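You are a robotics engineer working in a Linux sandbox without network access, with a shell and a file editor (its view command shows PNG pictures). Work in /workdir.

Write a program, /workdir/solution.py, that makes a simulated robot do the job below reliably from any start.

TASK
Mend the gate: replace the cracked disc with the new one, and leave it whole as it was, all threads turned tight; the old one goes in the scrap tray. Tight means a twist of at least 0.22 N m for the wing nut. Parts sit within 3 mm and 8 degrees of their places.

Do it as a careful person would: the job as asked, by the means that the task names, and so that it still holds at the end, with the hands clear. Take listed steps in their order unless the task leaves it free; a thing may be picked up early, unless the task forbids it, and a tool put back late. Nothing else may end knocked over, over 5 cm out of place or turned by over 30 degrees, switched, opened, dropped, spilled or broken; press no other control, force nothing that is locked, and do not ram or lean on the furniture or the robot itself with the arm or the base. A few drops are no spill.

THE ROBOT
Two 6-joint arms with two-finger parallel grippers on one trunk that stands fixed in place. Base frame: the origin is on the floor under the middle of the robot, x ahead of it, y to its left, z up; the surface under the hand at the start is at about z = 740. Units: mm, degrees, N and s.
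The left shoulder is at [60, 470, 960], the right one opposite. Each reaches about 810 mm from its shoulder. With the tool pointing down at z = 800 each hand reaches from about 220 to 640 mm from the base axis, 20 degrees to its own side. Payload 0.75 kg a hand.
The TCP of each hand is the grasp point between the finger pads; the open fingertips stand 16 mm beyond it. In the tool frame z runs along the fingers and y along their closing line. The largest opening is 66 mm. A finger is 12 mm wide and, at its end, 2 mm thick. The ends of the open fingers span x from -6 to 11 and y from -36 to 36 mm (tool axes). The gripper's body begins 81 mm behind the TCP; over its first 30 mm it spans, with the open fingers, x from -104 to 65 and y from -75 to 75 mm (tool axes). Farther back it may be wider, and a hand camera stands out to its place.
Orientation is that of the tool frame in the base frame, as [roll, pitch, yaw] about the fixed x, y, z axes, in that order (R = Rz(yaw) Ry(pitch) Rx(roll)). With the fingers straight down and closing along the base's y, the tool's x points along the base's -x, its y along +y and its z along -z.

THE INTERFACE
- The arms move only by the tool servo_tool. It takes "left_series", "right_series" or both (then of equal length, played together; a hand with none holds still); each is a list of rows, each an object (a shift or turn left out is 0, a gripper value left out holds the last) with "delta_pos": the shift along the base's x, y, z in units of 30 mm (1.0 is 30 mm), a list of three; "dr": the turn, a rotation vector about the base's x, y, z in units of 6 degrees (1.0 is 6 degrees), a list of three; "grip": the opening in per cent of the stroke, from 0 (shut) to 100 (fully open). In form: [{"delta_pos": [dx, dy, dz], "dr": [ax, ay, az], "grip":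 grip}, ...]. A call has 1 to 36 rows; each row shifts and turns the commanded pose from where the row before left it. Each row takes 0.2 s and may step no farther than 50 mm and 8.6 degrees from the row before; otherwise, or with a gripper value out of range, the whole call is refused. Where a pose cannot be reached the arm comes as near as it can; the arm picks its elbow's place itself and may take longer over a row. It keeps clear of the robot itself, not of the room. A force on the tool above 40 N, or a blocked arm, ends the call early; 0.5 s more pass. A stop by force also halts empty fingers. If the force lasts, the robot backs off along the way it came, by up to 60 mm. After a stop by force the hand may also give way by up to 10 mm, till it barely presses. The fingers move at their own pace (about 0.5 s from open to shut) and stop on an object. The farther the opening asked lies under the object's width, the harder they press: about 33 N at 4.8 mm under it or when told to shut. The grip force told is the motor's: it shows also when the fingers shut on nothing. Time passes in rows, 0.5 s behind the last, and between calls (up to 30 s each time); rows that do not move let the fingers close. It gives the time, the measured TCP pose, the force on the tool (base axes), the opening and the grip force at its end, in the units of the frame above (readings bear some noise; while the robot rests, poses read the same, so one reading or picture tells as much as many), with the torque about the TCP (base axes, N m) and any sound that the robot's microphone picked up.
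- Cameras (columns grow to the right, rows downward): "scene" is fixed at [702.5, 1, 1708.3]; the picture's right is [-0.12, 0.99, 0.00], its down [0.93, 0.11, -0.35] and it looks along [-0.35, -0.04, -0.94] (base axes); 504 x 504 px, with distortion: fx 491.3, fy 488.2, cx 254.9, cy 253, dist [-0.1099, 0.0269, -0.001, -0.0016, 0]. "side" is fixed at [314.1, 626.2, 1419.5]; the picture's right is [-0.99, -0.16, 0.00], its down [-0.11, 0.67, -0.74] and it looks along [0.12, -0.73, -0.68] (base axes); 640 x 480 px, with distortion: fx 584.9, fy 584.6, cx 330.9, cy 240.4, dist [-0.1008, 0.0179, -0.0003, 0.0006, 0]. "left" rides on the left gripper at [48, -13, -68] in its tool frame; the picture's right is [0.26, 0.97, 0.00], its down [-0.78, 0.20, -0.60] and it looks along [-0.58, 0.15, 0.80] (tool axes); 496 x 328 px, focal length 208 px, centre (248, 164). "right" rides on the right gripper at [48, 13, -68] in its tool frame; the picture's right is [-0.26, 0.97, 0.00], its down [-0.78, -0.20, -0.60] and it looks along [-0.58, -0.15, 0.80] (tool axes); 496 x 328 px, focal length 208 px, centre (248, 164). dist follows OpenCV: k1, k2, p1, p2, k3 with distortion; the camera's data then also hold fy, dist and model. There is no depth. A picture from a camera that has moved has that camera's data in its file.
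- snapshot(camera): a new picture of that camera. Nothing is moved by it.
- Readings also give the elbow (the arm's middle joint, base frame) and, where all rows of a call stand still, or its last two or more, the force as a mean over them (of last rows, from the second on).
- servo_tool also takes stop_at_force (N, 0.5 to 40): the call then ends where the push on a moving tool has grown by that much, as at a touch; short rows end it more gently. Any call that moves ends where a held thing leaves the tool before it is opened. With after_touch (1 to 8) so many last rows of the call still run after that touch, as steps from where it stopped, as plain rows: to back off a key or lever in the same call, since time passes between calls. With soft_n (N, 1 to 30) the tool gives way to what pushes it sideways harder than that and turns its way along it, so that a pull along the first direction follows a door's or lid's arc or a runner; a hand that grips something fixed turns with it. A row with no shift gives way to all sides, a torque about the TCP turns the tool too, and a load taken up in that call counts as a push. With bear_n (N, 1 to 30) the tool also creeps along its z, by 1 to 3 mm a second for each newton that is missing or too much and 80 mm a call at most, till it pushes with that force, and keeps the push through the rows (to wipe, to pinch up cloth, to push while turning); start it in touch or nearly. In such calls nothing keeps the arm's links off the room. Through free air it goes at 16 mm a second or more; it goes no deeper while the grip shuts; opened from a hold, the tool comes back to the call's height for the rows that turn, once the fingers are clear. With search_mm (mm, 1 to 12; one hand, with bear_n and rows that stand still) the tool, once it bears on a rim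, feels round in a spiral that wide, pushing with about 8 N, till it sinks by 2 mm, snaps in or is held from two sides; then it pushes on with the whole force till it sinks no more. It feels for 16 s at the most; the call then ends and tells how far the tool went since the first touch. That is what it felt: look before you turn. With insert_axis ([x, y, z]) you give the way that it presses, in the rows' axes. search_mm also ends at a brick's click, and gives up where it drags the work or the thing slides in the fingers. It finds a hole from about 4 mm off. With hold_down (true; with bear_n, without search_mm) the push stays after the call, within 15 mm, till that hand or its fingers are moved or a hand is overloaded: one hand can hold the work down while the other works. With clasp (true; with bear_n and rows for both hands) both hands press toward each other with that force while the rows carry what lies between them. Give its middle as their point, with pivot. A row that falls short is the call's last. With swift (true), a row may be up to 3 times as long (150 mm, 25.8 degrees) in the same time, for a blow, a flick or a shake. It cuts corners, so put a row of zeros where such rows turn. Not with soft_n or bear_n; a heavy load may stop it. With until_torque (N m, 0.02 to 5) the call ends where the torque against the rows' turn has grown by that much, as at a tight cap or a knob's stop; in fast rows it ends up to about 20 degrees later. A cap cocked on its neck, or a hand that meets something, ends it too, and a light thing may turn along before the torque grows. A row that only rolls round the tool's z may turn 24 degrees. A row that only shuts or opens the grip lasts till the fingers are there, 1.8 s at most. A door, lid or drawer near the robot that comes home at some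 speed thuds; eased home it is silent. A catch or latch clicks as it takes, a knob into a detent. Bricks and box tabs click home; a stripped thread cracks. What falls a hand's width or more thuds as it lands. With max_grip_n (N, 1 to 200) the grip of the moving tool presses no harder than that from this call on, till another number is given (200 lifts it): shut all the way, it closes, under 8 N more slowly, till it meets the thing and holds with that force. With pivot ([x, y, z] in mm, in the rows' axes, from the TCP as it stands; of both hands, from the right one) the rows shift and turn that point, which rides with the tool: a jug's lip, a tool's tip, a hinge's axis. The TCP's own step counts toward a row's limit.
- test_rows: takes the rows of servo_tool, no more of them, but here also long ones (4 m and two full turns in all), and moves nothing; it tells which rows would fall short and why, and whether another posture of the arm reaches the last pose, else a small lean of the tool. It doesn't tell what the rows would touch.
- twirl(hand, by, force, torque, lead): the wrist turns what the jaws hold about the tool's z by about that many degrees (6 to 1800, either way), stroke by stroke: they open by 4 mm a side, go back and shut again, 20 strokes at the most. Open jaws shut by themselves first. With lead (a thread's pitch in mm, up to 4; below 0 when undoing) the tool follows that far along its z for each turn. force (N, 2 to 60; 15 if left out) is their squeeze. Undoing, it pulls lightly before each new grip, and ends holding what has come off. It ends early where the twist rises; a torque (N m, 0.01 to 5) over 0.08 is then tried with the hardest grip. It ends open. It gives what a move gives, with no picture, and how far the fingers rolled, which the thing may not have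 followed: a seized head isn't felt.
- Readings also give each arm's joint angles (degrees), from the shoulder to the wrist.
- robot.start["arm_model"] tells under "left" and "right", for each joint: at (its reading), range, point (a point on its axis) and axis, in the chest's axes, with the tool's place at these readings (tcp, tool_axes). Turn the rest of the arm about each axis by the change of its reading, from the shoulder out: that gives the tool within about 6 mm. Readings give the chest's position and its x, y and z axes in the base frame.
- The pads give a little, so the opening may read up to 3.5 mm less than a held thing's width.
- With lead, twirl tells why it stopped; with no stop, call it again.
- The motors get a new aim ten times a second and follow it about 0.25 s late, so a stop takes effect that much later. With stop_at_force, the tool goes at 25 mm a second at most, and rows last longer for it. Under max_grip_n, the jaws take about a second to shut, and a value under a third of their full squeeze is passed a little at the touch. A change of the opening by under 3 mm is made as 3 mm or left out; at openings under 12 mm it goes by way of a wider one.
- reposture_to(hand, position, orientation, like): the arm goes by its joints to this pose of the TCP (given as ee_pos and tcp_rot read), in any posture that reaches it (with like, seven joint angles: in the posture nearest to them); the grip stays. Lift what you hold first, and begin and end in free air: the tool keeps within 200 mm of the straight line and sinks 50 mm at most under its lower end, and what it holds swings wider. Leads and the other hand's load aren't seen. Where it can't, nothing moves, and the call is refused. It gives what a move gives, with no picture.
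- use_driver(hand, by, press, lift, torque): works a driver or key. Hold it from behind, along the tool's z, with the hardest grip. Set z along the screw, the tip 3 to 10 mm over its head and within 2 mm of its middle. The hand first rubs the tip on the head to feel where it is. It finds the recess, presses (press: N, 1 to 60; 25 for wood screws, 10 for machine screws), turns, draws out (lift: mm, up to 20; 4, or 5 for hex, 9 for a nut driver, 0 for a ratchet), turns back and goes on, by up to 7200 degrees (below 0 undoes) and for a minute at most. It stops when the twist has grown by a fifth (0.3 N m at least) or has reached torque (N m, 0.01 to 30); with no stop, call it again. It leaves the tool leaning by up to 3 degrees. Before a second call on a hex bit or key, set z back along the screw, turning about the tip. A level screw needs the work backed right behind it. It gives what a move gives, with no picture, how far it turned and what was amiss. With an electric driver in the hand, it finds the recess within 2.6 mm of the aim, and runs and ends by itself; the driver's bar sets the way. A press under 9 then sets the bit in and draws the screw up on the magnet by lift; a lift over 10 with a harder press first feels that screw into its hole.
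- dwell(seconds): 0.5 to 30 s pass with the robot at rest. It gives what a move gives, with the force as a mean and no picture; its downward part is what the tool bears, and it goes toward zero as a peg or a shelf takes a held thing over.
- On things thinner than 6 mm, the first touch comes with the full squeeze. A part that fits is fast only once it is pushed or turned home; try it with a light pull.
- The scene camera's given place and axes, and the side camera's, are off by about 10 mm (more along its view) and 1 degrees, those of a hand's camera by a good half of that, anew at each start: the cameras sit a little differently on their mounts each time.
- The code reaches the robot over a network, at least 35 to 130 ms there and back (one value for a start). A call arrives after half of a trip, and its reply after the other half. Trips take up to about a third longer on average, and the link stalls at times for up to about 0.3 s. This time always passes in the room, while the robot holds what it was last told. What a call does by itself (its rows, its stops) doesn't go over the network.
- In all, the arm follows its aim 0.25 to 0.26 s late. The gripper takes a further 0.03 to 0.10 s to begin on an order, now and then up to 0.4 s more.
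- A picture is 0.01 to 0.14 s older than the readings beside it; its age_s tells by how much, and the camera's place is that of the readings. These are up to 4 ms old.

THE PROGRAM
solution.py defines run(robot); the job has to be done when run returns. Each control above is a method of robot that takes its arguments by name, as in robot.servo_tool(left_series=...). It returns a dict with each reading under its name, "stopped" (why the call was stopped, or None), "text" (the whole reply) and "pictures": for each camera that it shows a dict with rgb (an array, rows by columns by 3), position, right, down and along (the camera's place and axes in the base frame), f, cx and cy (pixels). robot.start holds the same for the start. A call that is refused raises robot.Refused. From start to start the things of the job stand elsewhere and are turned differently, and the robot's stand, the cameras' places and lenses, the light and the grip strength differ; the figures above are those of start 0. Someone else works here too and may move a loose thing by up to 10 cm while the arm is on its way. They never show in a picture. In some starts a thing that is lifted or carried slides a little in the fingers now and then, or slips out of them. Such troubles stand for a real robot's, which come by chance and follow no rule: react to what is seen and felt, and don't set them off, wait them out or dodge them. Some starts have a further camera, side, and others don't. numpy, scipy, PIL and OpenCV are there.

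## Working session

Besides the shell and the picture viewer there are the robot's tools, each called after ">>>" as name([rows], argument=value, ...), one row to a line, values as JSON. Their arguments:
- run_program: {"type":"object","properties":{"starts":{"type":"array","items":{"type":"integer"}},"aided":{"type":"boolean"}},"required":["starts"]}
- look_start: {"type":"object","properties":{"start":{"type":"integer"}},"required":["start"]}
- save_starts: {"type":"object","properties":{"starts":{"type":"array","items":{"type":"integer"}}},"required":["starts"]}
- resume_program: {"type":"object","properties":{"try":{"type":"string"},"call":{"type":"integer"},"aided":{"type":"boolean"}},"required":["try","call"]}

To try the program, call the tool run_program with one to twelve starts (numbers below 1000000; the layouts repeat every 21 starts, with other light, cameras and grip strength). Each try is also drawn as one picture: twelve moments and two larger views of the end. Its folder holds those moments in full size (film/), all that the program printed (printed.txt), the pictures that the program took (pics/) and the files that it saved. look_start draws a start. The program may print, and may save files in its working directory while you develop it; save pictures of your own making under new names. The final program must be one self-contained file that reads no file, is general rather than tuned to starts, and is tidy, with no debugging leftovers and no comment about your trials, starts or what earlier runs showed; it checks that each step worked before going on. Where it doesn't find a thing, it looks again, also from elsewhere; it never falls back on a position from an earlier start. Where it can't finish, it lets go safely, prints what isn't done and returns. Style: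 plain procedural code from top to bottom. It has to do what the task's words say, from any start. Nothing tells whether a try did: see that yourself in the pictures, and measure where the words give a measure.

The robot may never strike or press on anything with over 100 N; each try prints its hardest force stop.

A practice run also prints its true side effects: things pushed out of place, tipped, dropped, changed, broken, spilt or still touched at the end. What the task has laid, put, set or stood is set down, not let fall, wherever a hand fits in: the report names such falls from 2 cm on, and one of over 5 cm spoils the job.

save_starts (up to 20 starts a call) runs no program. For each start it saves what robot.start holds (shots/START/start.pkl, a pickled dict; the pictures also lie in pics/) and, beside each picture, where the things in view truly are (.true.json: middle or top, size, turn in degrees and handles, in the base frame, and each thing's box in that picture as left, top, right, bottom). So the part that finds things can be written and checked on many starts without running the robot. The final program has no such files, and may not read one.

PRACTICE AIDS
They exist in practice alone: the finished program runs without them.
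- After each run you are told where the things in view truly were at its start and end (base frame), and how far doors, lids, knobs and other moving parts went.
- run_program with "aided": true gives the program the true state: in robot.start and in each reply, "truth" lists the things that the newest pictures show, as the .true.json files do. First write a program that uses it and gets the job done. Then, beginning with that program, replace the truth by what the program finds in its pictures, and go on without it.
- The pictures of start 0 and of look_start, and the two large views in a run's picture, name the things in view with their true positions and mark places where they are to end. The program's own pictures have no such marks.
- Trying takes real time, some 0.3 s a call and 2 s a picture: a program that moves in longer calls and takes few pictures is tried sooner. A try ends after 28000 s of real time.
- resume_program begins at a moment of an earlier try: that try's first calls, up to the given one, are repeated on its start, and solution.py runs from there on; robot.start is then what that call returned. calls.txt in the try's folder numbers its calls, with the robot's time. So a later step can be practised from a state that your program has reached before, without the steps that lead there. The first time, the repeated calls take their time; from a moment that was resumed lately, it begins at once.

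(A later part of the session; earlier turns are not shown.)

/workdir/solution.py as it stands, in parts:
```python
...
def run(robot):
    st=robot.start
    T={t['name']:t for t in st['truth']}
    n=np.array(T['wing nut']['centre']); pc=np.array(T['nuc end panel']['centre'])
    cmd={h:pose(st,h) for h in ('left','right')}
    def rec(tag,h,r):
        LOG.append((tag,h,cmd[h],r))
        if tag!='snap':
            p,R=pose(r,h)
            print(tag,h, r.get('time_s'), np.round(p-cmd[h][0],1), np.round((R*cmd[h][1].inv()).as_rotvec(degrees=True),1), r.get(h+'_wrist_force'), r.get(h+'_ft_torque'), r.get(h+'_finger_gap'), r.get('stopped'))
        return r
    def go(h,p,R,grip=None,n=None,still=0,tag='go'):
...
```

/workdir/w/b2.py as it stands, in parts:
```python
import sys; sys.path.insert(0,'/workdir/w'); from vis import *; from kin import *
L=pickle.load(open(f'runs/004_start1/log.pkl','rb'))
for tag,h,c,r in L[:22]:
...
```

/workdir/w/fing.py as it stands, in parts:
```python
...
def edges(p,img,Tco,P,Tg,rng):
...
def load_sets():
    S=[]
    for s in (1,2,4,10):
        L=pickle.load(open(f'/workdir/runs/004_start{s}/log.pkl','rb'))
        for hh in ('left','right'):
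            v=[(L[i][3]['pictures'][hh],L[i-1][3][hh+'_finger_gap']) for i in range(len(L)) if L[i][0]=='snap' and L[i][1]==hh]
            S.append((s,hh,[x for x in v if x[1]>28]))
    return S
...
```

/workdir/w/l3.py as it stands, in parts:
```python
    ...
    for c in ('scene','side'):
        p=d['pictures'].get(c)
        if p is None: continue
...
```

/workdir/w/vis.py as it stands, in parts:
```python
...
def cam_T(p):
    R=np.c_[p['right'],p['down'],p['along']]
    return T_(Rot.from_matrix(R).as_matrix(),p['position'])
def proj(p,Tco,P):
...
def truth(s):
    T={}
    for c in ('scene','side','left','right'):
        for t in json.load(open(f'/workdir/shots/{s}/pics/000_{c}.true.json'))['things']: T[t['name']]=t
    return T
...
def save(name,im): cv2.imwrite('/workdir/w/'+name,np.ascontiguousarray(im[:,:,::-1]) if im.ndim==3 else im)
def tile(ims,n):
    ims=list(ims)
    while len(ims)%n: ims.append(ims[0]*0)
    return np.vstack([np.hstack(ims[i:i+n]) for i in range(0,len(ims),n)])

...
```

```bash
mkdir -p /workdir/src; cd /workdir; cat > src/10_base.py <<'E'
"""Replace the cracked entrance disc on the hive panel. Lengths are in mm, angles in degrees."""
from types import SimpleNamespace

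import cv2
import numpy as np
from scipy.spatial.transform import Rotation

HANDS = ("left", "right")
JOINTS = [0, 1, 3, 4, 5, 6]
PLAY = np.array([0.12, 1.4, 0.45, 0.25, 0.35, 0.3])  # half the dead band of each joint
TABLE_Z = 740.0
PANEL_RISE = 17.0
S = SimpleNamespace()


class Trouble(Exception):
    """A step that could not be done."""


# ---------------------------------------------------------------- frames

def frame(rotation=np.eye(3), place=(0, 0, 0)):
    pose = np.eye(4)
    pose[:3, :3], pose[:3, 3] = rotation, place
    return pose


def rot(vector):
    return Rotation.from_rotvec(vector, degrees=True).as_matrix()


def flat(x, y, z, yaw=0.0):
    return frame(rot([0, 0, yaw]), (x, y, z))


def inv(pose):
    return np.linalg.inv(pose)


def carry(pose, points):
    return np.asarray(points, float) @ pose[:3, :3].T + pose[:3, 3]


def raised(pose, height):
    return flat(0, 0, height) @ pose


def heading(pose):
    return np.degrees(np.arctan2(pose[1, 0], pose[0, 0]))


def wrap(angle, period=360.0):
    return (angle + period / 2) % period - period / 2


def offset(start, goal):
    """The shift and the turn that lead from one pose to another."""
    turn = Rotation.from_matrix(goal[:3, :3] @ start[:3, :3].T).as_rotvec(degrees=True)
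    return np.r_[goal[:3, 3] - start[:3, 3], turn]


def nudge(step):
    return frame(rot(step[3:6]), step[:3])


def upright(x, y, z, yaw):
    """The tool pointing down, its camera side towards the heading yaw."""
    return flat(x, y, z, yaw) @ frame(rot([180, 0, 0]))


# ---------------------------------------------------------------- arm model

def forward(arm, angles):
    """Tool pose and Jacobian (per degree) at these joint angles."""
    pose, axes, points = arm.chest, [], []
    for axis, point, turn, angle in zip(arm.axes, arm.points, arm.axes * (angles - arm.at)[:, None], angles):
        axes.append(pose[:3, :3] @ axis)
        points.append(carry(pose, point))
        spin = cv2.Rodrigues(np.radians(turn))[0]
        pose = pose @ frame(spin, point - spin @ point)
    pose = pose @ arm.tool
    return pose, np.vstack([np.radians(np.cross(axes, pose[:3, 3] - points)).T, np.transpose(axes)])


def solve(arm, pose, angles):
    """Joint angles near the given ones that put the tool at the pose, or as near as they can."""
    for _ in range(40):
        here, jacobian = forward(arm, angles)
        miss = offset(here, pose)
        if np.abs(miss).max() < 0.003:
            break
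        step = np.linalg.solve(jacobian.T @ jacobian + 0.003 * np.eye(6), jacobian.T @ miss)
        angles = angles + step * min(1, 25 / np.abs(step).max())
        angles[2] = max(angles[2], 3.0)
    return angles


def posture(arm, pose):
    """The elbow-up joint angles for a true tool pose."""
    angles = arm.at.copy()
    angles[5] += wrap(heading(arm.chest @ arm.tool) - heading(pose)) * -np.sign(arm.axes[5, 2])
    angles = solve(arm, pose, angles)
    angles[5] = wrap(angles[5])
    return angles


def stretch(arm, pose):
    """Distance from the shoulder to the wrist at this tool pose."""
    return np.linalg.norm(carry(pose, [0, 0, -200]) - arm.shoulder)


def read_pose(reply, hand):
    turn = Rotation.from_euler("xyz", reply[hand + "_tcp_rot"], degrees=True).as_matrix()
    return frame(turn, reply[hand + "_ee_pos"])


def make_arm(hand, start):
    model = start["arm_model"][hand]
    axes = np.array(model["axis"], float)[JOINTS]
    arm = SimpleNamespace(
        hand=hand,
        chest=frame(place=start["chest position"]),
        axes=axes / np.linalg.norm(axes, axis=1)[:, None],
        points=np.array(model["point"], float)[JOINTS],
        at=np.array(model["at"], float)[JOINTS],
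        tool=frame(Rotation.from_matrix(np.transpose(model["tool_axes"])).as_matrix(), model["tcp"]),
        slack=np.zeros(6),
        gap=start[hand + "_finger_gap"],
    )
    arm.shoulder = carry(arm.chest, arm.points[1])
    arm.angles = solve(arm, read_pose(start, hand), arm.at)
    arm.aim = arm.angles.copy()
    arm.part = slice(0, 6) if hand == "left" else slice(6, 12)
    arm.told_mount = inv(read_pose(start, hand)) @ told_camera(start["pictures"][hand])
    return arm


def bend(arm):
    """By how much the joints truly stand off their readings."""
    return S.state[arm.part]


def tool(arm):
    return forward(arm, arm.angles + bend(arm))[0]


def panel():
    """The panel's frame: at the foot of the stud, x towards the row of slots."""
    return flat(S.state[12], S.state[13], TABLE_Z + PANEL_RISE, S.state[14])


# ---------------------------------------------------------------- motion

def note_pose(arm, pose):
    angles = solve(arm, pose, arm.angles)
    arm.slack = arm.slack - (angles - arm.angles)
    arm.angles = angles


def note(reply):
    S.reply = reply
    for arm in S.arms:
        note_pose(arm, read_pose(reply, arm.hand))
        arm.gap = reply[arm.hand + "_finger_gap"]
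    return reply


def drive(arm, postures, gap=None, rest=0, **options):
    """Run through true joint postures, leading each joint by its dead band."""
    rows = []
    arm.slack = np.clip(arm.slack, -PLAY, PLAY)
    last, aimed = arm.angles + bend(arm), forward(arm, arm.aim)[0]
    for angles in postures:
        step = angles - last
        slack = np.clip(arm.slack + 8 * step * np.maximum(1, PLAY / 0.5), -PLAY, PLAY)
        arm.aim = arm.aim + step + slack - arm.slack
        arm.slack, last = slack, angles
        pose = forward(arm, arm.aim)[0]
        row = offset(aimed, pose)
        parts = int(max(np.linalg.norm(row[:3]) / 48, np.linalg.norm(row[3:]) / 8.4)) + 1
        rows += [{"delta_pos": list(row[:3] / 30 / parts), "dr": list(row[3:] / 6 / parts)} for _ in range(parts)]
        aimed = pose
    arm.slack = arm.slack + last - bend(arm) - arm.angles
    rows += [{} for _ in range(rest)]
    if gap is not None:
        rows[0]["grip"] = float(np.clip(gap / 0.66, 0, 100))
    for first in range(0, len(rows), 36):
        reply = note(S.robot.servo_tool(**{arm.hand + "_series": rows[first:first + 36]}, **options))
        if reply["stopped"]:
            break
    return reply


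def move(arm, goal, pace=30.0, **options):
    """Take the tool along a straight line to a true pose, pace mm a row."""
    first, start = arm.angles + bend(arm), tool(arm)
    final = posture(arm, goal)
    count = int(max(np.linalg.norm(goal[:3, 3] - start[:3, 3]) / pace, np.abs(final - first)[5] / 8,
                    np.linalg.norm(offset(start, goal)[3:]) / 8)) + 1
    postures = []
    for share in np.arange(1, count + 1) / count:
        between = first + share * (final - first)
        pose = forward(arm, between)[0]
        pose[:3, 3] = start[:3, 3] + share * (goal[:3, 3] - start[:3, 3])
        postures.append(solve(arm, pose, between))
    return drive(arm, postures, **options)


def trim(arm, goal, within=0.6, tries=6):
    """Creep to a pose close by, sparing the stiff shoulder and minding place more than tilt."""
    weights = np.array([1, 1, 0.5, 0.8, 0.8, 0.8]) ** 2
    for _ in range(tries):
        pose, jacobian = forward(arm, arm.angles + bend(arm))
        miss = offset(pose, goal)
        if np.hypot(*miss[:2]) < within and abs(miss[2]) < 2 * within and np.linalg.norm(miss[3:]) < 1.5:
            return True
        effort = np.diag([0.1, 2.0, 0.1, 0.1, 0.1, 0.1])
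        step = np.linalg.solve(jacobian.T * weights @ jacobian + effort, jacobian.T * weights @ miss)
        drive(arm, [arm.angles + bend(arm) + step])
    return False


def grip(arm, gap, **options):
    return drive(arm, [], gap=gap, rest=3, **options)
E
cat > src/20_vision.py <<'E'


# ---------------------------------------------------------------- pictures

def told_camera(picture):
    axes = np.c_[picture["right"], picture["down"], picture["along"]]
    return frame(Rotation.from_matrix(axes).as_matrix(), picture["position"])


def project(picture, pose, points):
    """Pixels of points given in a frame whose pose in the camera is known."""
    seen = carry(pose, points)
    x, y = np.moveaxis(seen[..., :2] / np.maximum(seen[..., 2:], 1.0), -1, 0)
    if picture.get("dist") is not None:
        k1, k2, p1, p2, k3 = picture["dist"]
        r2 = np.minimum(x * x + y * y, 1.5)
        gain = 1 + k1 * r2 + k2 * r2 ** 2 + k3 * r2 ** 3
        x, y = (x * gain + 2 * p1 * x * y + p2 * (r2 + 2 * x * x),
                y * gain + p1 * (r2 + 2 * y * y) + 2 * p2 * x * y)
    return np.stack([picture["f"] * x + picture["cx"], picture.get("fy", picture["f"]) * y + picture["cy"]], -1)


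def sample(image, pixels):
    pixels = pixels.astype(np.float32)
    return cv2.remap(image, pixels[..., 0], pixels[..., 1], cv2.INTER_LINEAR)


def soften(image, sigma=0.6):
    return cv2.GaussianBlur(image.astype(np.float32), (0, 0), sigma)


def clear_of_fingers(picture):
    """1 where the picture shows the room, 0 on the fingers and at the border."""
    rgb = soften(picture["rgb"], 1)
    dark = ((rgb.max(2) < 45) & (rgb[..., 1] - rgb[..., 0] < 5)).astype(np.uint8)
    _, labels = cv2.connectedComponents(cv2.morphologyEx(dark, cv2.MORPH_OPEN, np.ones((7, 7))))
    hidden = np.isin(labels, [label for label in set(labels[-1]) if label]).astype(np.uint8)
    hidden[[0, -1]] = hidden[:, [0, -1]] = 1
    return 1.0 - cv2.dilate(hidden, np.ones((7, 7))).astype(np.float32)


# An outline is an array of rows: a point on an edge, then the edge's direction.
# Seen from the camera, the brighter side lies to the left of that direction.

def polygon(corners, z=0.0, spacing=3.3):
    rows = []
    for a, b in zip(np.array(corners, float), np.roll(corners, -1, 0)):
        length = np.linalg.norm(b - a)
        count = max(1, round((length - 2) / spacing))
        for run in 1 + (length - 2) * (np.arange(count) + 0.5) / count:
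            rows.append([*(a + (b - a) * run / length), z, *((b - a) / length), 0])
    return np.array(rows)


def circle(x, y, z, radius, count, sense=1):
    angles = np.arange(count) * 2 * np.pi / count
    cos, sin, one = np.cos(angles), np.sin(angles), np.ones(count)
    return np.c_[x + radius * cos, y + radius * sin, z * one, -sense * sin, sense * cos, 0 * one]


def panel_outline():
    side = [(-46, -95)]
    for middle in 81 + (2 * np.arange(10) - 9) * 254 / 21:
        side += [(middle - 6.15, -95), (middle - 6.15, -100), (middle + 6.15, -100), (middle + 6.15, -95)]
    side.append((208, -95))
    corners = list(side)
    for y in (-68, 68):
        corners += [(208, y - 6.5), (212, y - 6.5), (212, y + 6.5), (208, y + 6.5)]
    corners += [(x, -y) for x, y in side[::-1]]
    for y in np.arange(3, -4, -1) * 380 / 15:
        corners += [(-46, y + 6.28), (-41, y + 6.28), (-41, y - 6.28), (-46, y - 6.28)]
    slots = [polygon([(190.6, y - 6.3), (190.6, y + 6.3), (195.4, y + 6.3), (195.4, y - 6.3)])
             for y in range(-72, 73, 24)]
    return np.vstack([polygon(corners)] + slots)


def finger_outline(gap):
    rows = []
    for side in (-1, 1):
        mirror, out = np.array([1, side, 1]), np.array([0, gap / 2, 0])
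        for point, way, runs, sense in (((8.26, 2.03, 16), (0.202, 0.43, -1), np.linspace(2, 26, 16), -1),
                                        ((6.1, -0.14, 16), (-1, 0, 0), np.linspace(1.5, 6, 6), 1),
                                        ((-1.41, -0.16, 16), (-0.364, 0.1, -1), np.linspace(3, 40, 16), 1)):
            way = np.array(way) * mirror
            rows += [np.r_[(point + out) * mirror + run * way, -sense * side * way] for run in runs]
    return np.array(rows)


def edge_normals(picture, pose, outline):
    """Pixels of an outline and the unit normals there, pointing to the brighter side."""
    pixels = project(picture, pose, outline[:, :3])
    along = project(picture, pose, outline[:, :3] + 0.05 * outline[:, 3:]) - pixels
    normals = np.c_[along[:, 1], -along[:, 0]]
    return pixels, normals / (np.linalg.norm(normals, axis=1)[:, None] + 1e-12)


def hunt_edges(picture, image, clear, pose, outline, shift, turn, steep):
    """Search widely about a guessed pose for the one where the outline lies on the picture's edges."""
    random = np.random.default_rng(0)
    best = pose[None]
    for blur, scale, count in ((5, 1, 5000), (3, 0.4, 3000), (2, 0.15, 2000), (1.2, 0.06, 1500)):
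        smooth = soften(image, blur) * blur / 8
        slope = np.dstack([cv2.Sobel(smooth, -1, 1, 0) * clear, cv2.Sobel(smooth, -1, 0, 1) * clear])
        steps = random.normal(size=(count, 6)) * scale * np.repeat([shift, turn], 3)
        steps[:len(best)] = 0
        poses = np.tile(np.eye(4), (count, 1, 1))
        poses[:, :3, :3], poses[:, :3, 3] = rot(steps[:, 3:]), steps[:, :3]
        poses = poses @ best[np.arange(count) % len(best)]
        seen = outline[:, :3] @ poses[:, :3, :3].transpose(0, 2, 1) + poses[:, None, :3, 3]
        rise = (sample(slope, project(picture, np.eye(4), seen)) * edge_normals(picture, best[0], outline)[1]).sum(2)
        best = poses[np.argsort(-np.tanh(rise / steep).sum(1))[:20]]
    return best[0]


def fit_edges(picture, image, clear, pose, outline, spread, reaches=(4, 3, 2, 2, 2), least=6.0):
    """Refine a pose on the edges nearby; spread is how far each of its six parts may be off.

    Gives the pose, the number of edge points that agree and the number in view."""
    image, total = soften(image), np.zeros(7)
    prior = np.diag((0.3 / np.r_[spread, 0.5]) ** 2)
    rows = np.arange(len(outline))
    for reach in reaches:
        pixels, normals = edge_normals(picture, pose, outline)
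        runs = np.arange(-reach - 1, reach + 1.01, 0.5)
        profile = sample(image, pixels[:, None] + runs[:, None] * normals[:, None])
        rise = profile[:, 2:] - profile[:, :-2]
        peak = 1 + rise[:, 1:-1].argmax(1)
        before, top, after = (rise[rows, peak + k] for k in (-1, 0, 1))
        found = runs[peak + 1] + 0.5 * np.clip(0.5 * (before - after) / np.minimum(before - 2 * top + after, -1e-6), -1, 1)
        shown = sample(clear, pixels[None])[0] > 0.99
        good = shown & (top > least) & (top >= before) & (top >= after)
        slopes = [((project(picture, pose @ nudge(1e-3 * part), outline[:, :3]) - pixels) * normals).sum(1) / 1e-3
                  for part in np.eye(6)]
        jacobian = np.column_stack(slopes + [np.ones(len(outline))])
        found, step = found - total[6], np.zeros(7)
        for width in (1, 1, 0.25, 0.25, 0.25, 0.25):
            weights = good / (1 + ((found - jacobian @ step) / (reach * width)) ** 2) ** 2
            step = np.linalg.solve(jacobian.T * weights @ jacobian + prior, jacobian.T * weights @ found - prior @ total)
        pose, total = pose @ nudge(step), total + step
    return pose, int((good & (np.abs(found - jacobian @ step) < 0.6)).sum()), int(shown.sum())


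def find_mount(arm, picture):
    """Where the hand's camera truly sits, from the outline of the fingers in its picture."""
    side = 1 if arm.hand == "left" else -1
    right, along = np.array([0.2555 * side, 0.9668, 0]), np.array([-0.5768, 0.1526 * side, 0.8025])
    drawn = frame(Rotation.from_matrix(np.c_[right, np.cross(along, right), along]).as_matrix(),
                  (47.6, -12.6 * side, -67.9))
    grey = picture["rgb"].mean(2)
    outline, clear = finger_outline(arm.gap), np.ones(grey.shape, np.float32)
    pose = hunt_edges(picture, np.log(np.clip(grey, 15, 90)), clear, inv(drawn), outline, 4.5, 0.5, 0.33)
    pose[:3, :3] = inv(drawn)[:3, :3]
    pose = hunt_edges(picture, np.log(np.clip(grey, 15, 90)), clear, pose, outline, 1.5, 0.0, 0.33)
    pose, agreed, shown = fit_edges(picture, np.minimum(grey, 130), clear, pose, outline, [5, 5, 5, 0.4, 0.4, 0.4],
                                    (3, 2, 2, 2, 2), 4.0)
    return inv(pose), agreed


def look(arm):
    """A new picture of the hand's camera."""
    picture = dict(S.robot.snapshot(camera=arm.hand)["pictures"][arm.hand])
    note_pose(arm, told_camera(picture) @ inv(arm.told_mount))
    picture["clear"] = clear_of_fingers(picture)
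    return picture


def camera(arm):
    return tool(arm) @ arm.mount


def update_state(arm, seen):
    """Kalman step on the joints' bend and the panel's place, given the tool's pose in the panel's frame."""
    S.doubt += np.diag(np.r_[np.full(12, 0.1), 0.2, 0.2, 0.1] ** 2)
    noise = np.diag(np.array([0.1, 0.1, 0.1, 0.1, 0.1, 0.1]) ** 2)
    before = S.state.copy()
    for _ in range(3):
        pose, jacobian = forward(arm, arm.angles + bend(arm))
        slopes = np.zeros((6, 15))
        slopes[:, arm.part] = jacobian
        slopes[:2, 12:14] = -np.eye(2)
        slopes[:, 14] = -np.r_[np.radians(np.cross([0, 0, 1], pose[:3, 3] - panel()[:3, 3])), 0, 0, 1]
        miss = offset(pose, panel() @ seen) + slopes @ (S.state - before)
        gain = S.doubt @ slopes.T @ np.linalg.inv(slopes @ S.doubt @ slopes.T + noise)
        S.state = before + gain @ miss
    S.doubt = S.doubt - gain @ slopes @ S.doubt


def sight_panel(arm, picture, wide=False):
    """Measure the panel in a hand's picture and bring the arm's and the panel's place up to date."""
    red, pose = picture["rgb"][..., 0], inv(camera(arm)) @ panel()
    if wide:
        pose = hunt_edges(picture, red, picture["clear"], pose, PANEL[::2], 5.0, 2.3, 15.0)
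    pose, agreed, shown = fit_edges(picture, red, picture["clear"], pose, PANEL, [10, 10, 10, 5, 5, 5])
    if agreed < max(45, 0.6 * shown):
        return False if wide else sight_panel(arm, picture, True)
    update_state(arm, inv(arm.mount @ pose))
    return True


PANEL = panel_outline()
E
cat > w/t1.py <<'E'
import sys,time; sys.path.insert(0,'/workdir/w'); import vis, pickle
exec(open('/workdir/src/10_base.py').read()+open('/workdir/src/20_vision.py').read())
FP,MT=pickle.load(open('w/mounts.pkl','rb')); mount={}
for s,h,T in MT[::-1]: mount[s,h]=T
for s in range(40):
    d=vis.start(s); t=vis.truth(s)['cracked disc']
    S.arms=[make_arm(h,d) for h in HANDS]; S.state=np.r_[np.zeros(12),t['centre'][:2],t['yaw']]; S.doubt=np.diag(np.r_[[.5,.5,.5,2,2,3]*2,1,1,1]**2)
    for a in S.arms:
        t0=time.time(); p=dict(d['pictures'][a.hand]); a.mount,n=find_mount(a,p); p['clear']=clear_of_fingers(p)
        ok=sight_panel(a,p,True)
        print(s,a.hand[0],n,offset(inv(mount[s,a.hand]),a.mount),'tip',carry(mount[s,a.hand]@a.mount,[0,0,12])-[0,0,12],ok,bend(a),'%.1f'%(time.time()-t0))
E
python w/t1.py
```

```text
0 l 73 [-0.06  0.12 -0.06  0.02  0.08  0.06] tip [0.09 0.09 0.01] True [ 0.97  0.09 -0.1  -2.74 -0.15 -1.3 ] 0.4
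0 r 75 [-0.04 -0.04  0.1   0.03  0.03 -0.04] tip [-0.03 -0.02  0.11] True [ 0.75  0.04 -0.15 -1.31 -0.31 -1.92] 0.3
1 l 74 [-0.39  0.78  0.26  0.2   0.34  0.33] tip [0.59 0.22 0.56] True [-0.3  -0.95  0.92  2.53 -2.43  1.86] 0.3
1 r 75 [-0.13 -0.3  -0.09 -0.12  0.09 -0.06] tip [-0.23  0.19  0.05] True [-0.69 -0.47  0.39  2.35 -1.16 -6.64] 0.3
2 l 76 [-0.    1.32 -0.29  0.54  0.11  0.43] tip [ 1.14  0.39 -0.02] True [-0.16  0.33 -1.05  0.02  2.84  0.97] 0.3
2 r 71 [-0.2  -0.15 -0.12 -0.07  0.14 -0.02] tip [-0.08  0.22  0.04] True [-0.74  0.24 -0.3   1.67  0.79  0.46] 0.3
3 l 75 [ 0.08  0.05 -0.04  0.02 -0.03  0.04] tip [ 0.06 -0.02 -0.07] True [-1.04  0.29 -0.74  1.48  2.83  0.95] 0.3
3 r 72 [ 0.04 -0.1   0.13  0.05 -0.06 -0.06] tip [-0.1  -0.07  0.09] True [-0.15  0.57 -0.71 -2.07  0.49  0.14] 0.3
4 l 76 [-0.1   0.37  0.34  0.04  0.14  0.22] tip [ 0.3  -0.08  0.39] True [-0.27  0.6  -1.19 -0.95  2.25 -3.93] 0.3
4 r 75 [-0.18 -0.2   0.44  0.09  0.2  -0.18] tip [-0.15 -0.12  0.48] True [-0.32 -0.23  0.12  1.73 -1.26  3.84] 0.3
5 l 75 [-0.08  0.52  0.36  0.06  0.1   0.29] tip [ 0.44 -0.07  0.41] True [-1.02  0.14 -0.6   2.08  2.48  0.42] 0.3
5 r 76 [ 0.05 -0.4  -0.3  -0.15  0.03 -0.17] tip [-0.36  0.21 -0.2 ] True [-1.57 -0.14  0.13  3.92  1.1  -0.57] 0.3
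6 l 72 [ 0.17  0.65 -0.07  0.2   0.01  0.32] tip [ 0.6   0.03 -0.06] True [-0.06  0.22 -0.66 -1.23  0.87 -0.65] 0.3
6 r 74 [-0.12 -0.37  0.61  0.03  0.1  -0.22] tip [-0.31 -0.21  0.61] True [ 0.37  0.26 -0.74 -0.05  1.48  4.75] 0.3
7 l 72 [0.05 0.31 0.01 0.1  0.02 0.14] tip [0.28 0.01 0.03] True [ 1.23  0.25 -0.33 -3.63 -0.54 -4.18] 0.3
7 r 76 [-0.01 -0.11  0.11 -0.05  0.   -0.03] tip [-0.09 -0.04  0.11] True [ 0.35 -0.25  0.14 -0.08 -0.79  2.54] 0.3
8 l 74 [-0.03  0.3  -0.11  0.15  0.07  0.11] tip [ 0.24  0.13 -0.02] True [-0.11  0.41 -0.68 -1.15  1.28 -2.06] 0.3
8 r 74 [-0.23 -0.42 -0.71 -0.13  0.32 -0.2 ] tip [-0.31  0.62 -0.37] True [-0.9  -0.26  0.14  3.39 -0.14 -1.97] 0.3
9 l 69 [ 0.05  0.85 -0.41  0.37  0.08  0.3 ] tip [ 0.74  0.34 -0.23] True [ 0.26  0.21 -0.59 -0.17  0.47 -3.92] 0.3
9 r 75 [ 0.1  -0.25 -0.16 -0.1  -0.01 -0.12] tip [-0.24  0.07 -0.15] True [ 1.44  1.18 -1.21 -3.98 -0.52  5.47] 0.3
10 l 71 [-0.2   0.01  0.12  0.    0.08 -0.02] tip [-0.03  0.07  0.22] True [-0.41 -0.14 -0.08  1.27 -0.8  -0.28] 0.3
10 r 76 [-0.06 -0.14  0.34  0.03  0.05 -0.09] tip [-0.11 -0.13  0.33] True [-0.14  0.31 -0.58  0.29  1.17 -0.42] 0.3
11 l 74 [-0.19  0.46 -0.26  0.18  0.25  0.19] tip [ 0.35  0.34 -0.02] True [ 0.72  0.55 -0.76 -3.09  1.13 -0.  ] 0.3
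11 r 76 [ 0.05 -0.04 -0.07 -0.02 -0.03 -0.02] tip [-0.05  0.02 -0.08] True [ 0.49 -0.18  0.09  0.32 -1.81 -0.24] 0.3
12 l 76 [-0.1   0.17 -0.04  0.03  0.14  0.1 ] tip [0.13 0.11 0.05] True [-0.39 -0.04 -0.12  0.96  0.16 -0.1 ] 0.3
12 r 74 [ 0.02 -0.07  0.12  0.03 -0.03 -0.05] tip [-0.07 -0.07  0.09] True [ 0.16 -0.88  1.14  2.31 -3.4  -0.41] 0.3
13 l 76 [ 0.29  0.61 -0.22  0.25 -0.08  0.27] tip [ 0.59  0.04 -0.25] True [ 0.59 -0.07  0.29 -1.71 -1.43 -0.93] 0.3
13 r 71 [ 0.11 -0.65 -0.03 -0.16  0.02 -0.3 ] tip [-0.6   0.05  0.02] True [ 0.21  0.08  0.06  0.88 -0.51  2.81] 0.3
14 l 75 [-0.2   0.46 -0.3   0.2   0.2   0.15] tip [ 0.35  0.38 -0.06] True [ 1.26  0.7  -0.68 -4.3   0.66 -0.39] 0.3
14 r 75 [-0.02 -0.33 -0.28 -0.14  0.1  -0.14] tip [-0.27  0.23 -0.16] True [ 0.81  0.22 -0.5  -1.39  0.27  1.18] 0.3
15 l 74 [-0.05  0.41  0.11  0.1   0.12  0.22] tip [0.34 0.03 0.18] True [-0.85 -1.08  1.09  4.23 -2.29  2.94] 0.3
15 r 76 [ 0.08 -0.06  0.29  0.08 -0.03 -0.11] tip [-0.08 -0.21  0.19] True [-1.24 -0.4   0.23  2.87  0.37 -1.79] 0.3
16 l 75 [ 0.02  0.46 -0.06  0.14  0.09  0.23] tip [0.41 0.09 0.01] False [0. 0. 0. 0. 0. 0.] 0.3
16 r 69 [ 0.02 -0.61  0.48 -0.1  -0.08 -0.2 ] tip [-0.55 -0.16  0.47] True [-0.64  0.86 -1.1  -0.02  2.01 -1.41] 0.3
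17 l 76 [ 0.02  0.24 -0.01  0.07  0.02  0.12] tip [0.21 0.03 0.02] True [-1.41  0.23 -0.66  3.16  2.52  1.21] 0.3
17 r 76 [ 0.08  0.12  0.5   0.12 -0.16  0.03] tip [ 0.09 -0.35  0.34] True [-1.64 -0.1   0.36  4.47  0.79 -1.9 ] 0.3
18 l 76 [-0.04  0.25 -0.19  0.12  0.08  0.09] tip [ 0.21  0.17 -0.09] True [ 1.59 -0.04  0.3  -3.75 -2.28  0.44] 0.3
18 r 76 [-0.11 -0.25  0.13 -0.06  0.09 -0.1 ] tip [-0.19  0.03  0.21] True [ 0.79  0.24 -0.69 -0.13  1.28 -2.36] 0.3
19 l 73 [ 0.01  0.51 -0.27  0.23  0.08  0.21] tip [ 0.43  0.23 -0.15] True [ 1.27  0.74 -0.85 -3.81  1.63  1.55] 0.3
19 r 75 [-0.02 -0.18  0.01 -0.03  0.04 -0.08] tip [-0.15  0.04  0.05] True [-1.21 -0.86  0.69  4.15 -1.87 -5.66] 0.3
20 l 73 [-0.17  0.95  0.31  0.24  0.16  0.41] tip [0.79 0.09 0.51] True [ 1.1  -0.19  0.42 -2.1  -2.28 -0.74] 0.3
20 r 76 [ 0.14 -0.62 -0.01 -0.21 -0.   -0.27] tip [-0.57  0.01  0.01] True [-0.66 -0.6   1.24 -1.47 -4.52 -6.7 ] 0.3
21 l 76 [ 0.09  0.88 -0.34  0.35  0.11  0.37] tip [ 0.78  0.27 -0.18] True [ 0.97  0.59 -0.89 -2.64  0.78  0.15] 0.3
21 r 76 [-0.1   0.16  0.33  0.15  0.03  0.04] tip [ 0.15 -0.15  0.3 ] True [ 0.59  0.19 -0.42 -1.29 -0.13 -2.83] 0.3
22 l 73 [-0.13  0.31 -0.25  0.15  0.17  0.11] tip [ 0.23  0.27 -0.08] True [-0.89 -0.48  0.02  3.2  -1.25  1.69] 0.3
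22 r 75 [-0.07 -0.35  0.16 -0.08  0.09 -0.19] tip [-0.29  0.01  0.23] True [-0.42 -0.54  0.49  2.17 -1.14 -6.06] 0.3
23 l 76 [ 0.    0.38 -0.35  0.17  0.06  0.11] tip [ 0.32  0.26 -0.23] True [-0.32  0.12 -0.36 -0.1   1.8  -0.41] 0.3
23 r 76 [-0.04 -0.21 -0.22 -0.09  0.05 -0.07] tip [-0.17  0.19 -0.12] True [-0.78  0.05 -0.13  1.54  0.84  0.81] 0.3
24 l 72 [ 0.21  0.6  -0.09  0.18 -0.04  0.31] tip [ 0.56  0.01 -0.1 ] False [0. 0. 0. 0. 0. 0.] 0.3
24 r 72 [ 0.16 -0.65  0.14 -0.11 -0.01 -0.34] tip [-0.6  -0.08  0.12] True [ 0.54  0.45 -0.69 -2.51  0.41  1.87] 0.3
25 l 75 [ 0.05  0.34 -0.12  0.1   0.05  0.19] tip [ 0.31  0.08 -0.07] True [-0.15  0.44 -0.91 -1.    2.03 -3.94] 0.3
25 r 76 [-0.12 -0.33 -0.01 -0.07  0.17 -0.18] tip [-0.26  0.13  0.12] True [-0.19 -0.31  0.29  1.42 -1.21  4.18] 0.3
26 l 71 [ 0.2   0.56 -0.51  0.17  0.05  0.29] tip [ 0.53  0.24 -0.44] True [-0.97  0.32 -0.77  2.    2.74  0.65] 0.3
26 r 76 [-0.01 -0.28 -0.   -0.03  0.08 -0.17] tip [-0.25  0.05  0.05] True [-1.7  -0.17  0.25  3.98  0.95 -0.7 ] 0.3
27 l 69 [ 0.06  0.54 -0.26  0.18  0.12  0.28] tip [ 0.48  0.19 -0.16] True [ 0.17  0.15 -0.43 -1.47  0.62 -0.53] 0.3
27 r 74 [ 0.16 -0.26  0.25  0.04 -0.04 -0.21] tip [-0.27 -0.21  0.15] True [ 0.43  0.05 -0.32 -0.04  1.4   5.08] 0.3
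28 l 75 [ 0.2   0.1   0.47 -0.11 -0.15  0.12] tip [ 0.14 -0.38  0.28] True [ 1.24  0.22 -0.36 -3.61 -0.56 -4.1 ] 0.3
28 r 76 [-0.08 -0.54  0.32 -0.09  0.12 -0.27] tip [-0.46 -0.05  0.38] True [ 0.55 -0.2   0.02 -0.38 -0.82  3.06] 0.3
29 l 72 [-0.03  0.39 -0.09  0.16  0.06  0.16] tip [0.33 0.13 0.01] True [-0.2   0.32 -0.44 -0.87  1.17 -1.1 ] 0.3
29 r 70 [-0.01  0.15 -0.07  0.08  0.01  0.04] tip [ 0.13  0.02 -0.07] True [-1.62 -0.16  0.3   4.06 -0.6  -4.25] 0.3
30 l 67 [ 0.03  0.65 -0.12  0.21  0.11  0.3 ] tip [ 0.57  0.15 -0.02] True [ 0.07  0.17 -0.59  0.17  0.48 -3.99] 0.3
30 r 73 [ 0.03 -0.41 -0.2  -0.14  0.09 -0.2 ] tip [-0.36  0.16 -0.11] True [ 1.85  0.39 -0.65 -4.35  0.2   3.05] 0.3
31 l 76 [-0.05  0.11 -0.08  0.04  0.06  0.05] tip [ 0.08  0.09 -0.02] True [ 0.34 -0.31  0.16  0.4  -1.47  0.37] 0.3
31 r 74 [-0.02 -0.43 -0.21 -0.17  0.11 -0.2 ] tip [-0.36  0.19 -0.08] True [ 0.09  0.06 -0.18  0.    0.83  0.01] 0.3
32 l 75 [ 0.09  0.14 -0.08  0.03 -0.03  0.09] tip [ 0.14  0.01 -0.1 ] True [ 0.59  0.48 -0.45 -2.79  0.7  -0.11] 0.3
32 r 76 [-0.04 -0.15 -0.19 -0.07  0.06 -0.06] tip [-0.12  0.16 -0.11] True [ 0.41 -0.26  0.01  0.32 -1.52  0.04] 0.3
33 l 72 [-0.1   0.91 -0.59  0.41  0.27  0.34] tip [ 0.75  0.55 -0.27] True [-0.21 -0.03 -0.12  0.54  0.31  0.42] 0.3
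33 r 76 [ 0.09 -0.12  0.28  0.02 -0.09 -0.08] tip [-0.12 -0.19  0.19] True [ 0.28 -0.88  1.04  2.29 -3.32 -0.36] 0.3
34 l 74 [-0.    0.03  0.08 -0.05 -0.01  0.03] tip [ 0.04 -0.04  0.07] True [ 0.6  -0.45  0.51 -1.49 -1.56 -0.96] 0.3
34 r 76 [-0.1  -0.18 -0.12 -0.05  0.11 -0.09] tip [-0.14  0.16 -0.01] True [-0.02 -0.15  0.3   1.08 -0.67  1.91] 0.3
35 l 72 [-0.08  0.53  0.04  0.11  0.17  0.27] tip [0.45 0.11 0.16] True [ 0.91  0.6  -0.6  -4.42  0.81 -1.51] 0.3
35 r 75 [ 0.02 -0.26 -0.06 -0.09  0.01 -0.11] tip [-0.23  0.06 -0.02] True [ 1.2   0.15 -0.37 -1.3   0.35  2.23] 0.3
36 l 72 [0.03 0.18 0.04 0.03 0.02 0.12] tip [ 0.16 -0.01  0.05] True [-0.31 -0.77  0.69  4.24 -2.29  4.8 ] 0.3
36 r 75 [ 0.09 -0.31 -0.1  -0.1   0.01 -0.16] tip [-0.28  0.05 -0.08] True [-1.38 -0.15 -0.1   2.62  0.46 -2.58] 0.3
37 l 73 [ 0.29  0.51  0.23  0.11 -0.15  0.24] tip [ 0.51 -0.23  0.11] True [ 1.85  0.14  0.28 -4.21 -2.26 -0.53] 0.3
37 r 72 [-0.    0.25  0.08  0.15 -0.03  0.07] tip [ 0.21 -0.08  0.03] True [-0.03  0.56 -0.75  0.66  1.57  0.54] 0.3
38 l 74 [-0.12  0.5   0.09  0.15  0.15  0.23] tip [0.4  0.11 0.22] True [-1.52  0.19 -0.58  2.91  2.33  0.54] 0.3
38 r 76 [-0.04  0.06  0.13  0.09 -0.   -0.  ] tip [ 0.05 -0.06  0.12] True [-1.81 -0.22  0.36  4.69  0.95 -1.54] 0.3
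39 l 75 [-0.11  0.39 -0.38  0.16  0.16  0.15] tip [ 0.31  0.36 -0.18] True [ 1.46  0.31 -0.6  -3.44 -1.16  1.14] 0.3
39 r 75 [-0.14 -0.09  0.55  0.07  0.05 -0.07] tip [-0.06 -0.21  0.54] True [ 0.16  0.4  -0.68  0.18  0.96 -4.02] 0.3
```

```bash
cd /workdir; cat > src/x_common.py <<'E'


import pickle
np.set_printoptions(precision=2,suppress=True,linewidth=200,sign=' ',floatmode='fixed')
LOG=[]
def truths(r): return {t['name']:t for t in r.get('truth',[])}
def tell(tag,arm,goal=None):
    r=S.reply; h=arm.hand
    print('%6.1f %-10s'%(r['time_s'],tag),'tcp',(inv(panel())@tool(arm))[:3,3],'' if goal is None else offset(tool(arm),goal),'gap',arm.gap,r[h+'_finger_force'],'F',r[h+'_wrist_force'],r[h+'_ft_torque'],r['stopped'] or '')
def shot(arm,tag='',sight=True,names=('wing nut','spacer','cracked disc','nuc end panel')):
    r=S.robot.snapshot(camera=arm.hand)
    picture=dict(r['pictures'][arm.hand]); note_pose(arm, told_camera(picture) @ inv(arm.told_mount)); picture["clear"] = clear_of_fingers(picture)
    ok=sight_panel(arm,picture) if sight else None
    T=truths(r)
    LOG.append(dict(tag=tag,pic={k:v for k,v in picture.items() if k!='clear'},cam=camera(arm),tool=tool(arm),panel=panel(),truth=T,hand=arm.hand,gap=arm.gap,mount=arm.mount))
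    print('       shot',len(LOG)-1,tag,ok,bend(arm),S.state[12:],' | '.join('%s %s %s %s'%(n[:5],T[n]['centre'],T[n]['yaw'],T[n]['tilt']) for n in names if n in T))
    return picture
def begin(robot):
    d=robot.start; S.robot=robot; S.reply=d; t=truths(d)['cracked disc']
    S.arms=[make_arm(h,d) for h in HANDS]; S.state=np.r_[np.zeros(12),t['centre'][:2],t['yaw']]; S.doubt=np.diag(np.r_[[.5,.5,.5,2,2,3]*2,5,5,1]**2)
    for a in S.arms:
        p=dict(d['pictures'][a.hand]); a.mount,n=find_mount(a,p); p['clear']=clear_of_fingers(p); print(a.hand,n,sight_panel(a,p,True),bend(a))
    arm=min(S.arms,key=lambda a:stretch(a,upright(*panel()[:2,3],790,0)))
    other=S.arms[1-S.arms.index(arm)]
    move(other,upright(300,np.sign(other.shoulder[1])*330,960,180))
    return arm,other
def extra(r):
    return [l for l in r['text'].split('\n') if not l.startswith(('left_','right_','chest','time_s'))]
def run(robot):
    try: experiment(robot)
    finally: pickle.dump(LOG,open('log.pkl','wb'))
E
cat > src/x1.py <<'E'
def experiment(robot):
    arm,other=begin(robot)
    yaw=S.state[14]+90
    yaw=min((yaw,yaw+180),key=lambda y:abs(posture(arm,upright(*S.state[12:14],790,y))[5]))
    for z in (860,825,810):
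        g=upright(*S.state[12:14],z,yaw); move(arm,g,gap=50); tell('down',arm,g); shot(arm)
    g=upright(*S.state[12:14],810,yaw); print(trim(arm,g)); tell('trim',arm,g); shot(arm)
    g=upright(*S.state[12:14],797,yaw); move(arm,g,pace=6); tell('down',arm,g); print(trim(arm,g)); tell('trim',arm,g); shot(arm)
    grip(arm,0,max_grip_n=15); tell('grip',arm,g); shot(arm)
    for i in range(8):
        r=note(robot.twirl(hand=arm.hand,by=-360,lead=-0.8,force=15)); tell('twirl',arm); print(extra(r),arm.angles); shot(arm)
        if arm.gap<38: break
E
cat > mk.sh <<'E'
#!/bin/bash
cd /workdir; cat src/[0-9]*.py src/x_common.py src/$1.py > solution.py
E
chmod +x mk.sh; ./mk.sh x1
```

```text
(no output)
```

>>> run_program(starts=[0], aided=true)

```text
start 0: the program ran to its end; ended at 40 s after 22 calls; force stops 0; side effects: eg old is still touched; eg nut is still touched; picture: runs/005_start0/film.png
truly, at the start (base frame, mm): nuc end panel middle [427.0, -33.0, 763.0], turned -95.0 degrees; new disc middle [547.0, 228.0, 749.0], turned -72.0 degrees; spacer middle [434.0, 48.0, 768.0], turned -95.0 degrees; wing nut middle [434.0, 48.0, 786.0], turned -95.0 degrees; cracked disc middle [434.0, 48.0, 766.0], turned -95.0 degrees; scrap top [425.0, -295.0, 744.0], turned -90.0 degrees; scrap tray middle [425.0, -295.0, 755.0], turned -90.0 degrees; entrance gate leaflet middle [745.0, -91.0, 873.0], turned -95.0 degrees
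truly, at the end (base frame, mm): nuc end panel middle [506.0, 65.0, 763.0], turned 6.0 degrees; new disc middle [547.0, 228.0, 749.0], turned -72.0 degrees; spacer middle [425.0, 57.0, 768.0], turned 6.0 degrees; wing nut middle [425.0, 57.0, 786.0], turned -3.0 degrees; cracked disc middle [425.0, 57.0, 766.0], turned 6.0 degrees; scrap top [425.0, -295.0, 744.0], turned -90.0 degrees; scrap tray middle [425.0, -295.0, 755.0], turned -90.0 degrees; entrance gate leaflet middle [745.0, -91.0, 873.0], turned -95.0 degrees; honey section middle [320.0, -665.0, 794.0], turned -88.0 degrees; honey section middle [408.0, -669.0, 794.0], turned -91.0 degrees; honey section middle [496.0, -665.0, 794.0], turned -89.0 degrees
0 | crack [434.0, 48.0, 766.0] -95.0 0 | nuc e [427.0, -33.0, 763.0] -95.0 0
   5.9 down       tcp [  1.47   1.99  71.41] [-1.84  1.66 -3.41  0.60  0.54 -0.13] gap 49.9 0.0 F [-2.8, 4.7, 2.4] [0.1, 0.2, 0.0] 
       shot 1  True [ 0.98  0.26 -0.38 -2.68 -0.04 -0.76] [434.70  48.96 -95.53] wing  [434.0, 48.0, 786.0] -95.0 0 | space [434.0, 48.0, 768.0] -95.0 0 | crack [434.0, 48.0, 766.0] -95.0 0 | nuc e [427.0, -33.0, 763.0] -95.0 0
   6.8 down       tcp [  0.31   0.66  52.38] [-0.63  0.38  0.62  0.16  0.09  0.21] gap 49.9 0.1 F [3.4, -3.3, 2.8] [0.15, 0.15, 0.01] 
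       shot 2  True [ 1.01  0.27 -0.34 -2.76  0.01 -0.74] [434.63  49.04 -95.50] wing  [434.0, 48.0, 786.0] -95.0 0 | space [434.0, 48.0, 768.0] -95.0 0 | crack [434.0, 48.0, 766.0] -95.0 0 | nuc e [427.0, -33.0, 763.0] -95.0 0
False
  12.1 trim       tcp [ 0.13 -0.47 52.87] [ 0.48  0.08  0.13 -0.07 -0.20 -0.18] gap 49.9 0.1 F [0.5, -0.1, -4.2] [-0.13, -0.21, 0.02] 
       shot 3  True [ 1.02  0.29 -0.35 -2.74  0.06 -0.71] [434.49  49.18 -95.50] wing  [434.0, 48.0, 786.0] -95.0 0 | space [434.0, 48.0, 768.0] -95.0 0 | crack [434.0, 48.0, 766.0] -95.0 0 | nuc e [427.0, -33.0, 763.0] -95.0 0
  13.4 down       tcp [-0.07 -1.28 34.77] [ 1.27 -0.19  5.23  0.01 -0.20  0.21] gap 49.9 0.1 F [2.7, -2.4, 3.0] [0.16, 0.2, -0.01] 
True
  15.0 trim       tcp [ 0.22 -0.10 40.11] [ 0.12  0.21 -0.11 -0.28 -0.05 -0.03] gap 49.9 0.2 F [12.4, -14.4, -3.8] [0.08, 0.0, -0.02] 
       shot 4  True [ 1.00  0.27 -0.37 -2.74  0.10 -0.71] [434.39  49.27 -95.50] wing  [434.0, 48.0, 786.0] -95.0 0 | space [434.0, 48.0, 768.0] -95.0 0 | crack [434.0, 48.0, 766.0] -95.0 0 | nuc e [427.0, -33.0, 763.0] -95.0 0
  17.2 grip       tcp [-0.67 -2.05 40.16] [ 2.08 -0.95 -0.16 -0.43 -0.65 -0.16] gap 33.2 12.6 F [6.1, -6.6, 0.3] [0.14, 0.18, -0.02] 
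       shot 5  True [ 0.98  0.50 -0.53 -2.56 -0.21 -0.86] [434.23  49.42 -95.45] wing  [433.0, 49.0, 787.0] -95.0 0 | space [433.0, 50.0, 769.0] -95.0 0 | crack [433.0, 50.0, 767.0] -95.0 0 | nuc e [426.0, -31.0, 764.0] -95.0 0
  39.7 twirl      tcp [-1.56  1.76 33.82]  gap 15.8 14.5 F [3.0, -3.4, 2.4] [0.16, 0.26, 0.11] the grip shut on nothing
['fingers rolled: -110.0', 'strokes: 2', 'stopped: the grip shut on nothing'] [  46.64   52.55   57.45    4.05   68.58  175.72]
       shot 6  False [ 0.98  0.50 -0.53 -2.56 -0.21 -0.86] [434.23  49.42 -95.45] wing  [425.0, 57.0, 786.0] -3.0 0 | space [425.0, 57.0, 768.0] 6.0 0 | crack [425.0, 57.0, 766.0] 6.0 0 | nuc e [506.0, 65.0, 763.0] 6.0 0
```

```bash
cd /workdir; cat > w/shots.py <<'E'
import sys; sys.path.insert(0,'/workdir/w'); from vis import *
import glob
d=sorted(glob.glob('/workdir/runs/'+sys.argv[1]+'*'))[0]
L=pickle.load(open(d+'/log.pkl','rb'))
idx=eval(sys.argv[2]) if len(sys.argv)>2 else range(len(L)); k=float(sys.argv[3]) if len(sys.argv)>3 else 1; n=int(sys.argv[4]) if len(sys.argv)>4 else int(4/k)
box=eval(sys.argv[5]) if len(sys.argv)>5 else (0,0,496,328)
ims=[]
for i in idx:
    im=L[i]['pic']['rgb']
    if im.shape[:2]!=(328,496): im=cv2.resize(im,(496,328))
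    im=cv2.resize(im[box[1]:box[3],box[0]:box[2]],None,fx=k,fy=k,interpolation=cv2.INTER_CUBIC); cv2.putText(im,'%d %s'%(i,L[i]['tag']),(4,16),0,.55,(255,255,0),1); ims.append(im)
save('m.png',tile(ims,n))
E
python w/shots.py 005 "range(1,7)" 2 2
```

```text
(no output)
```

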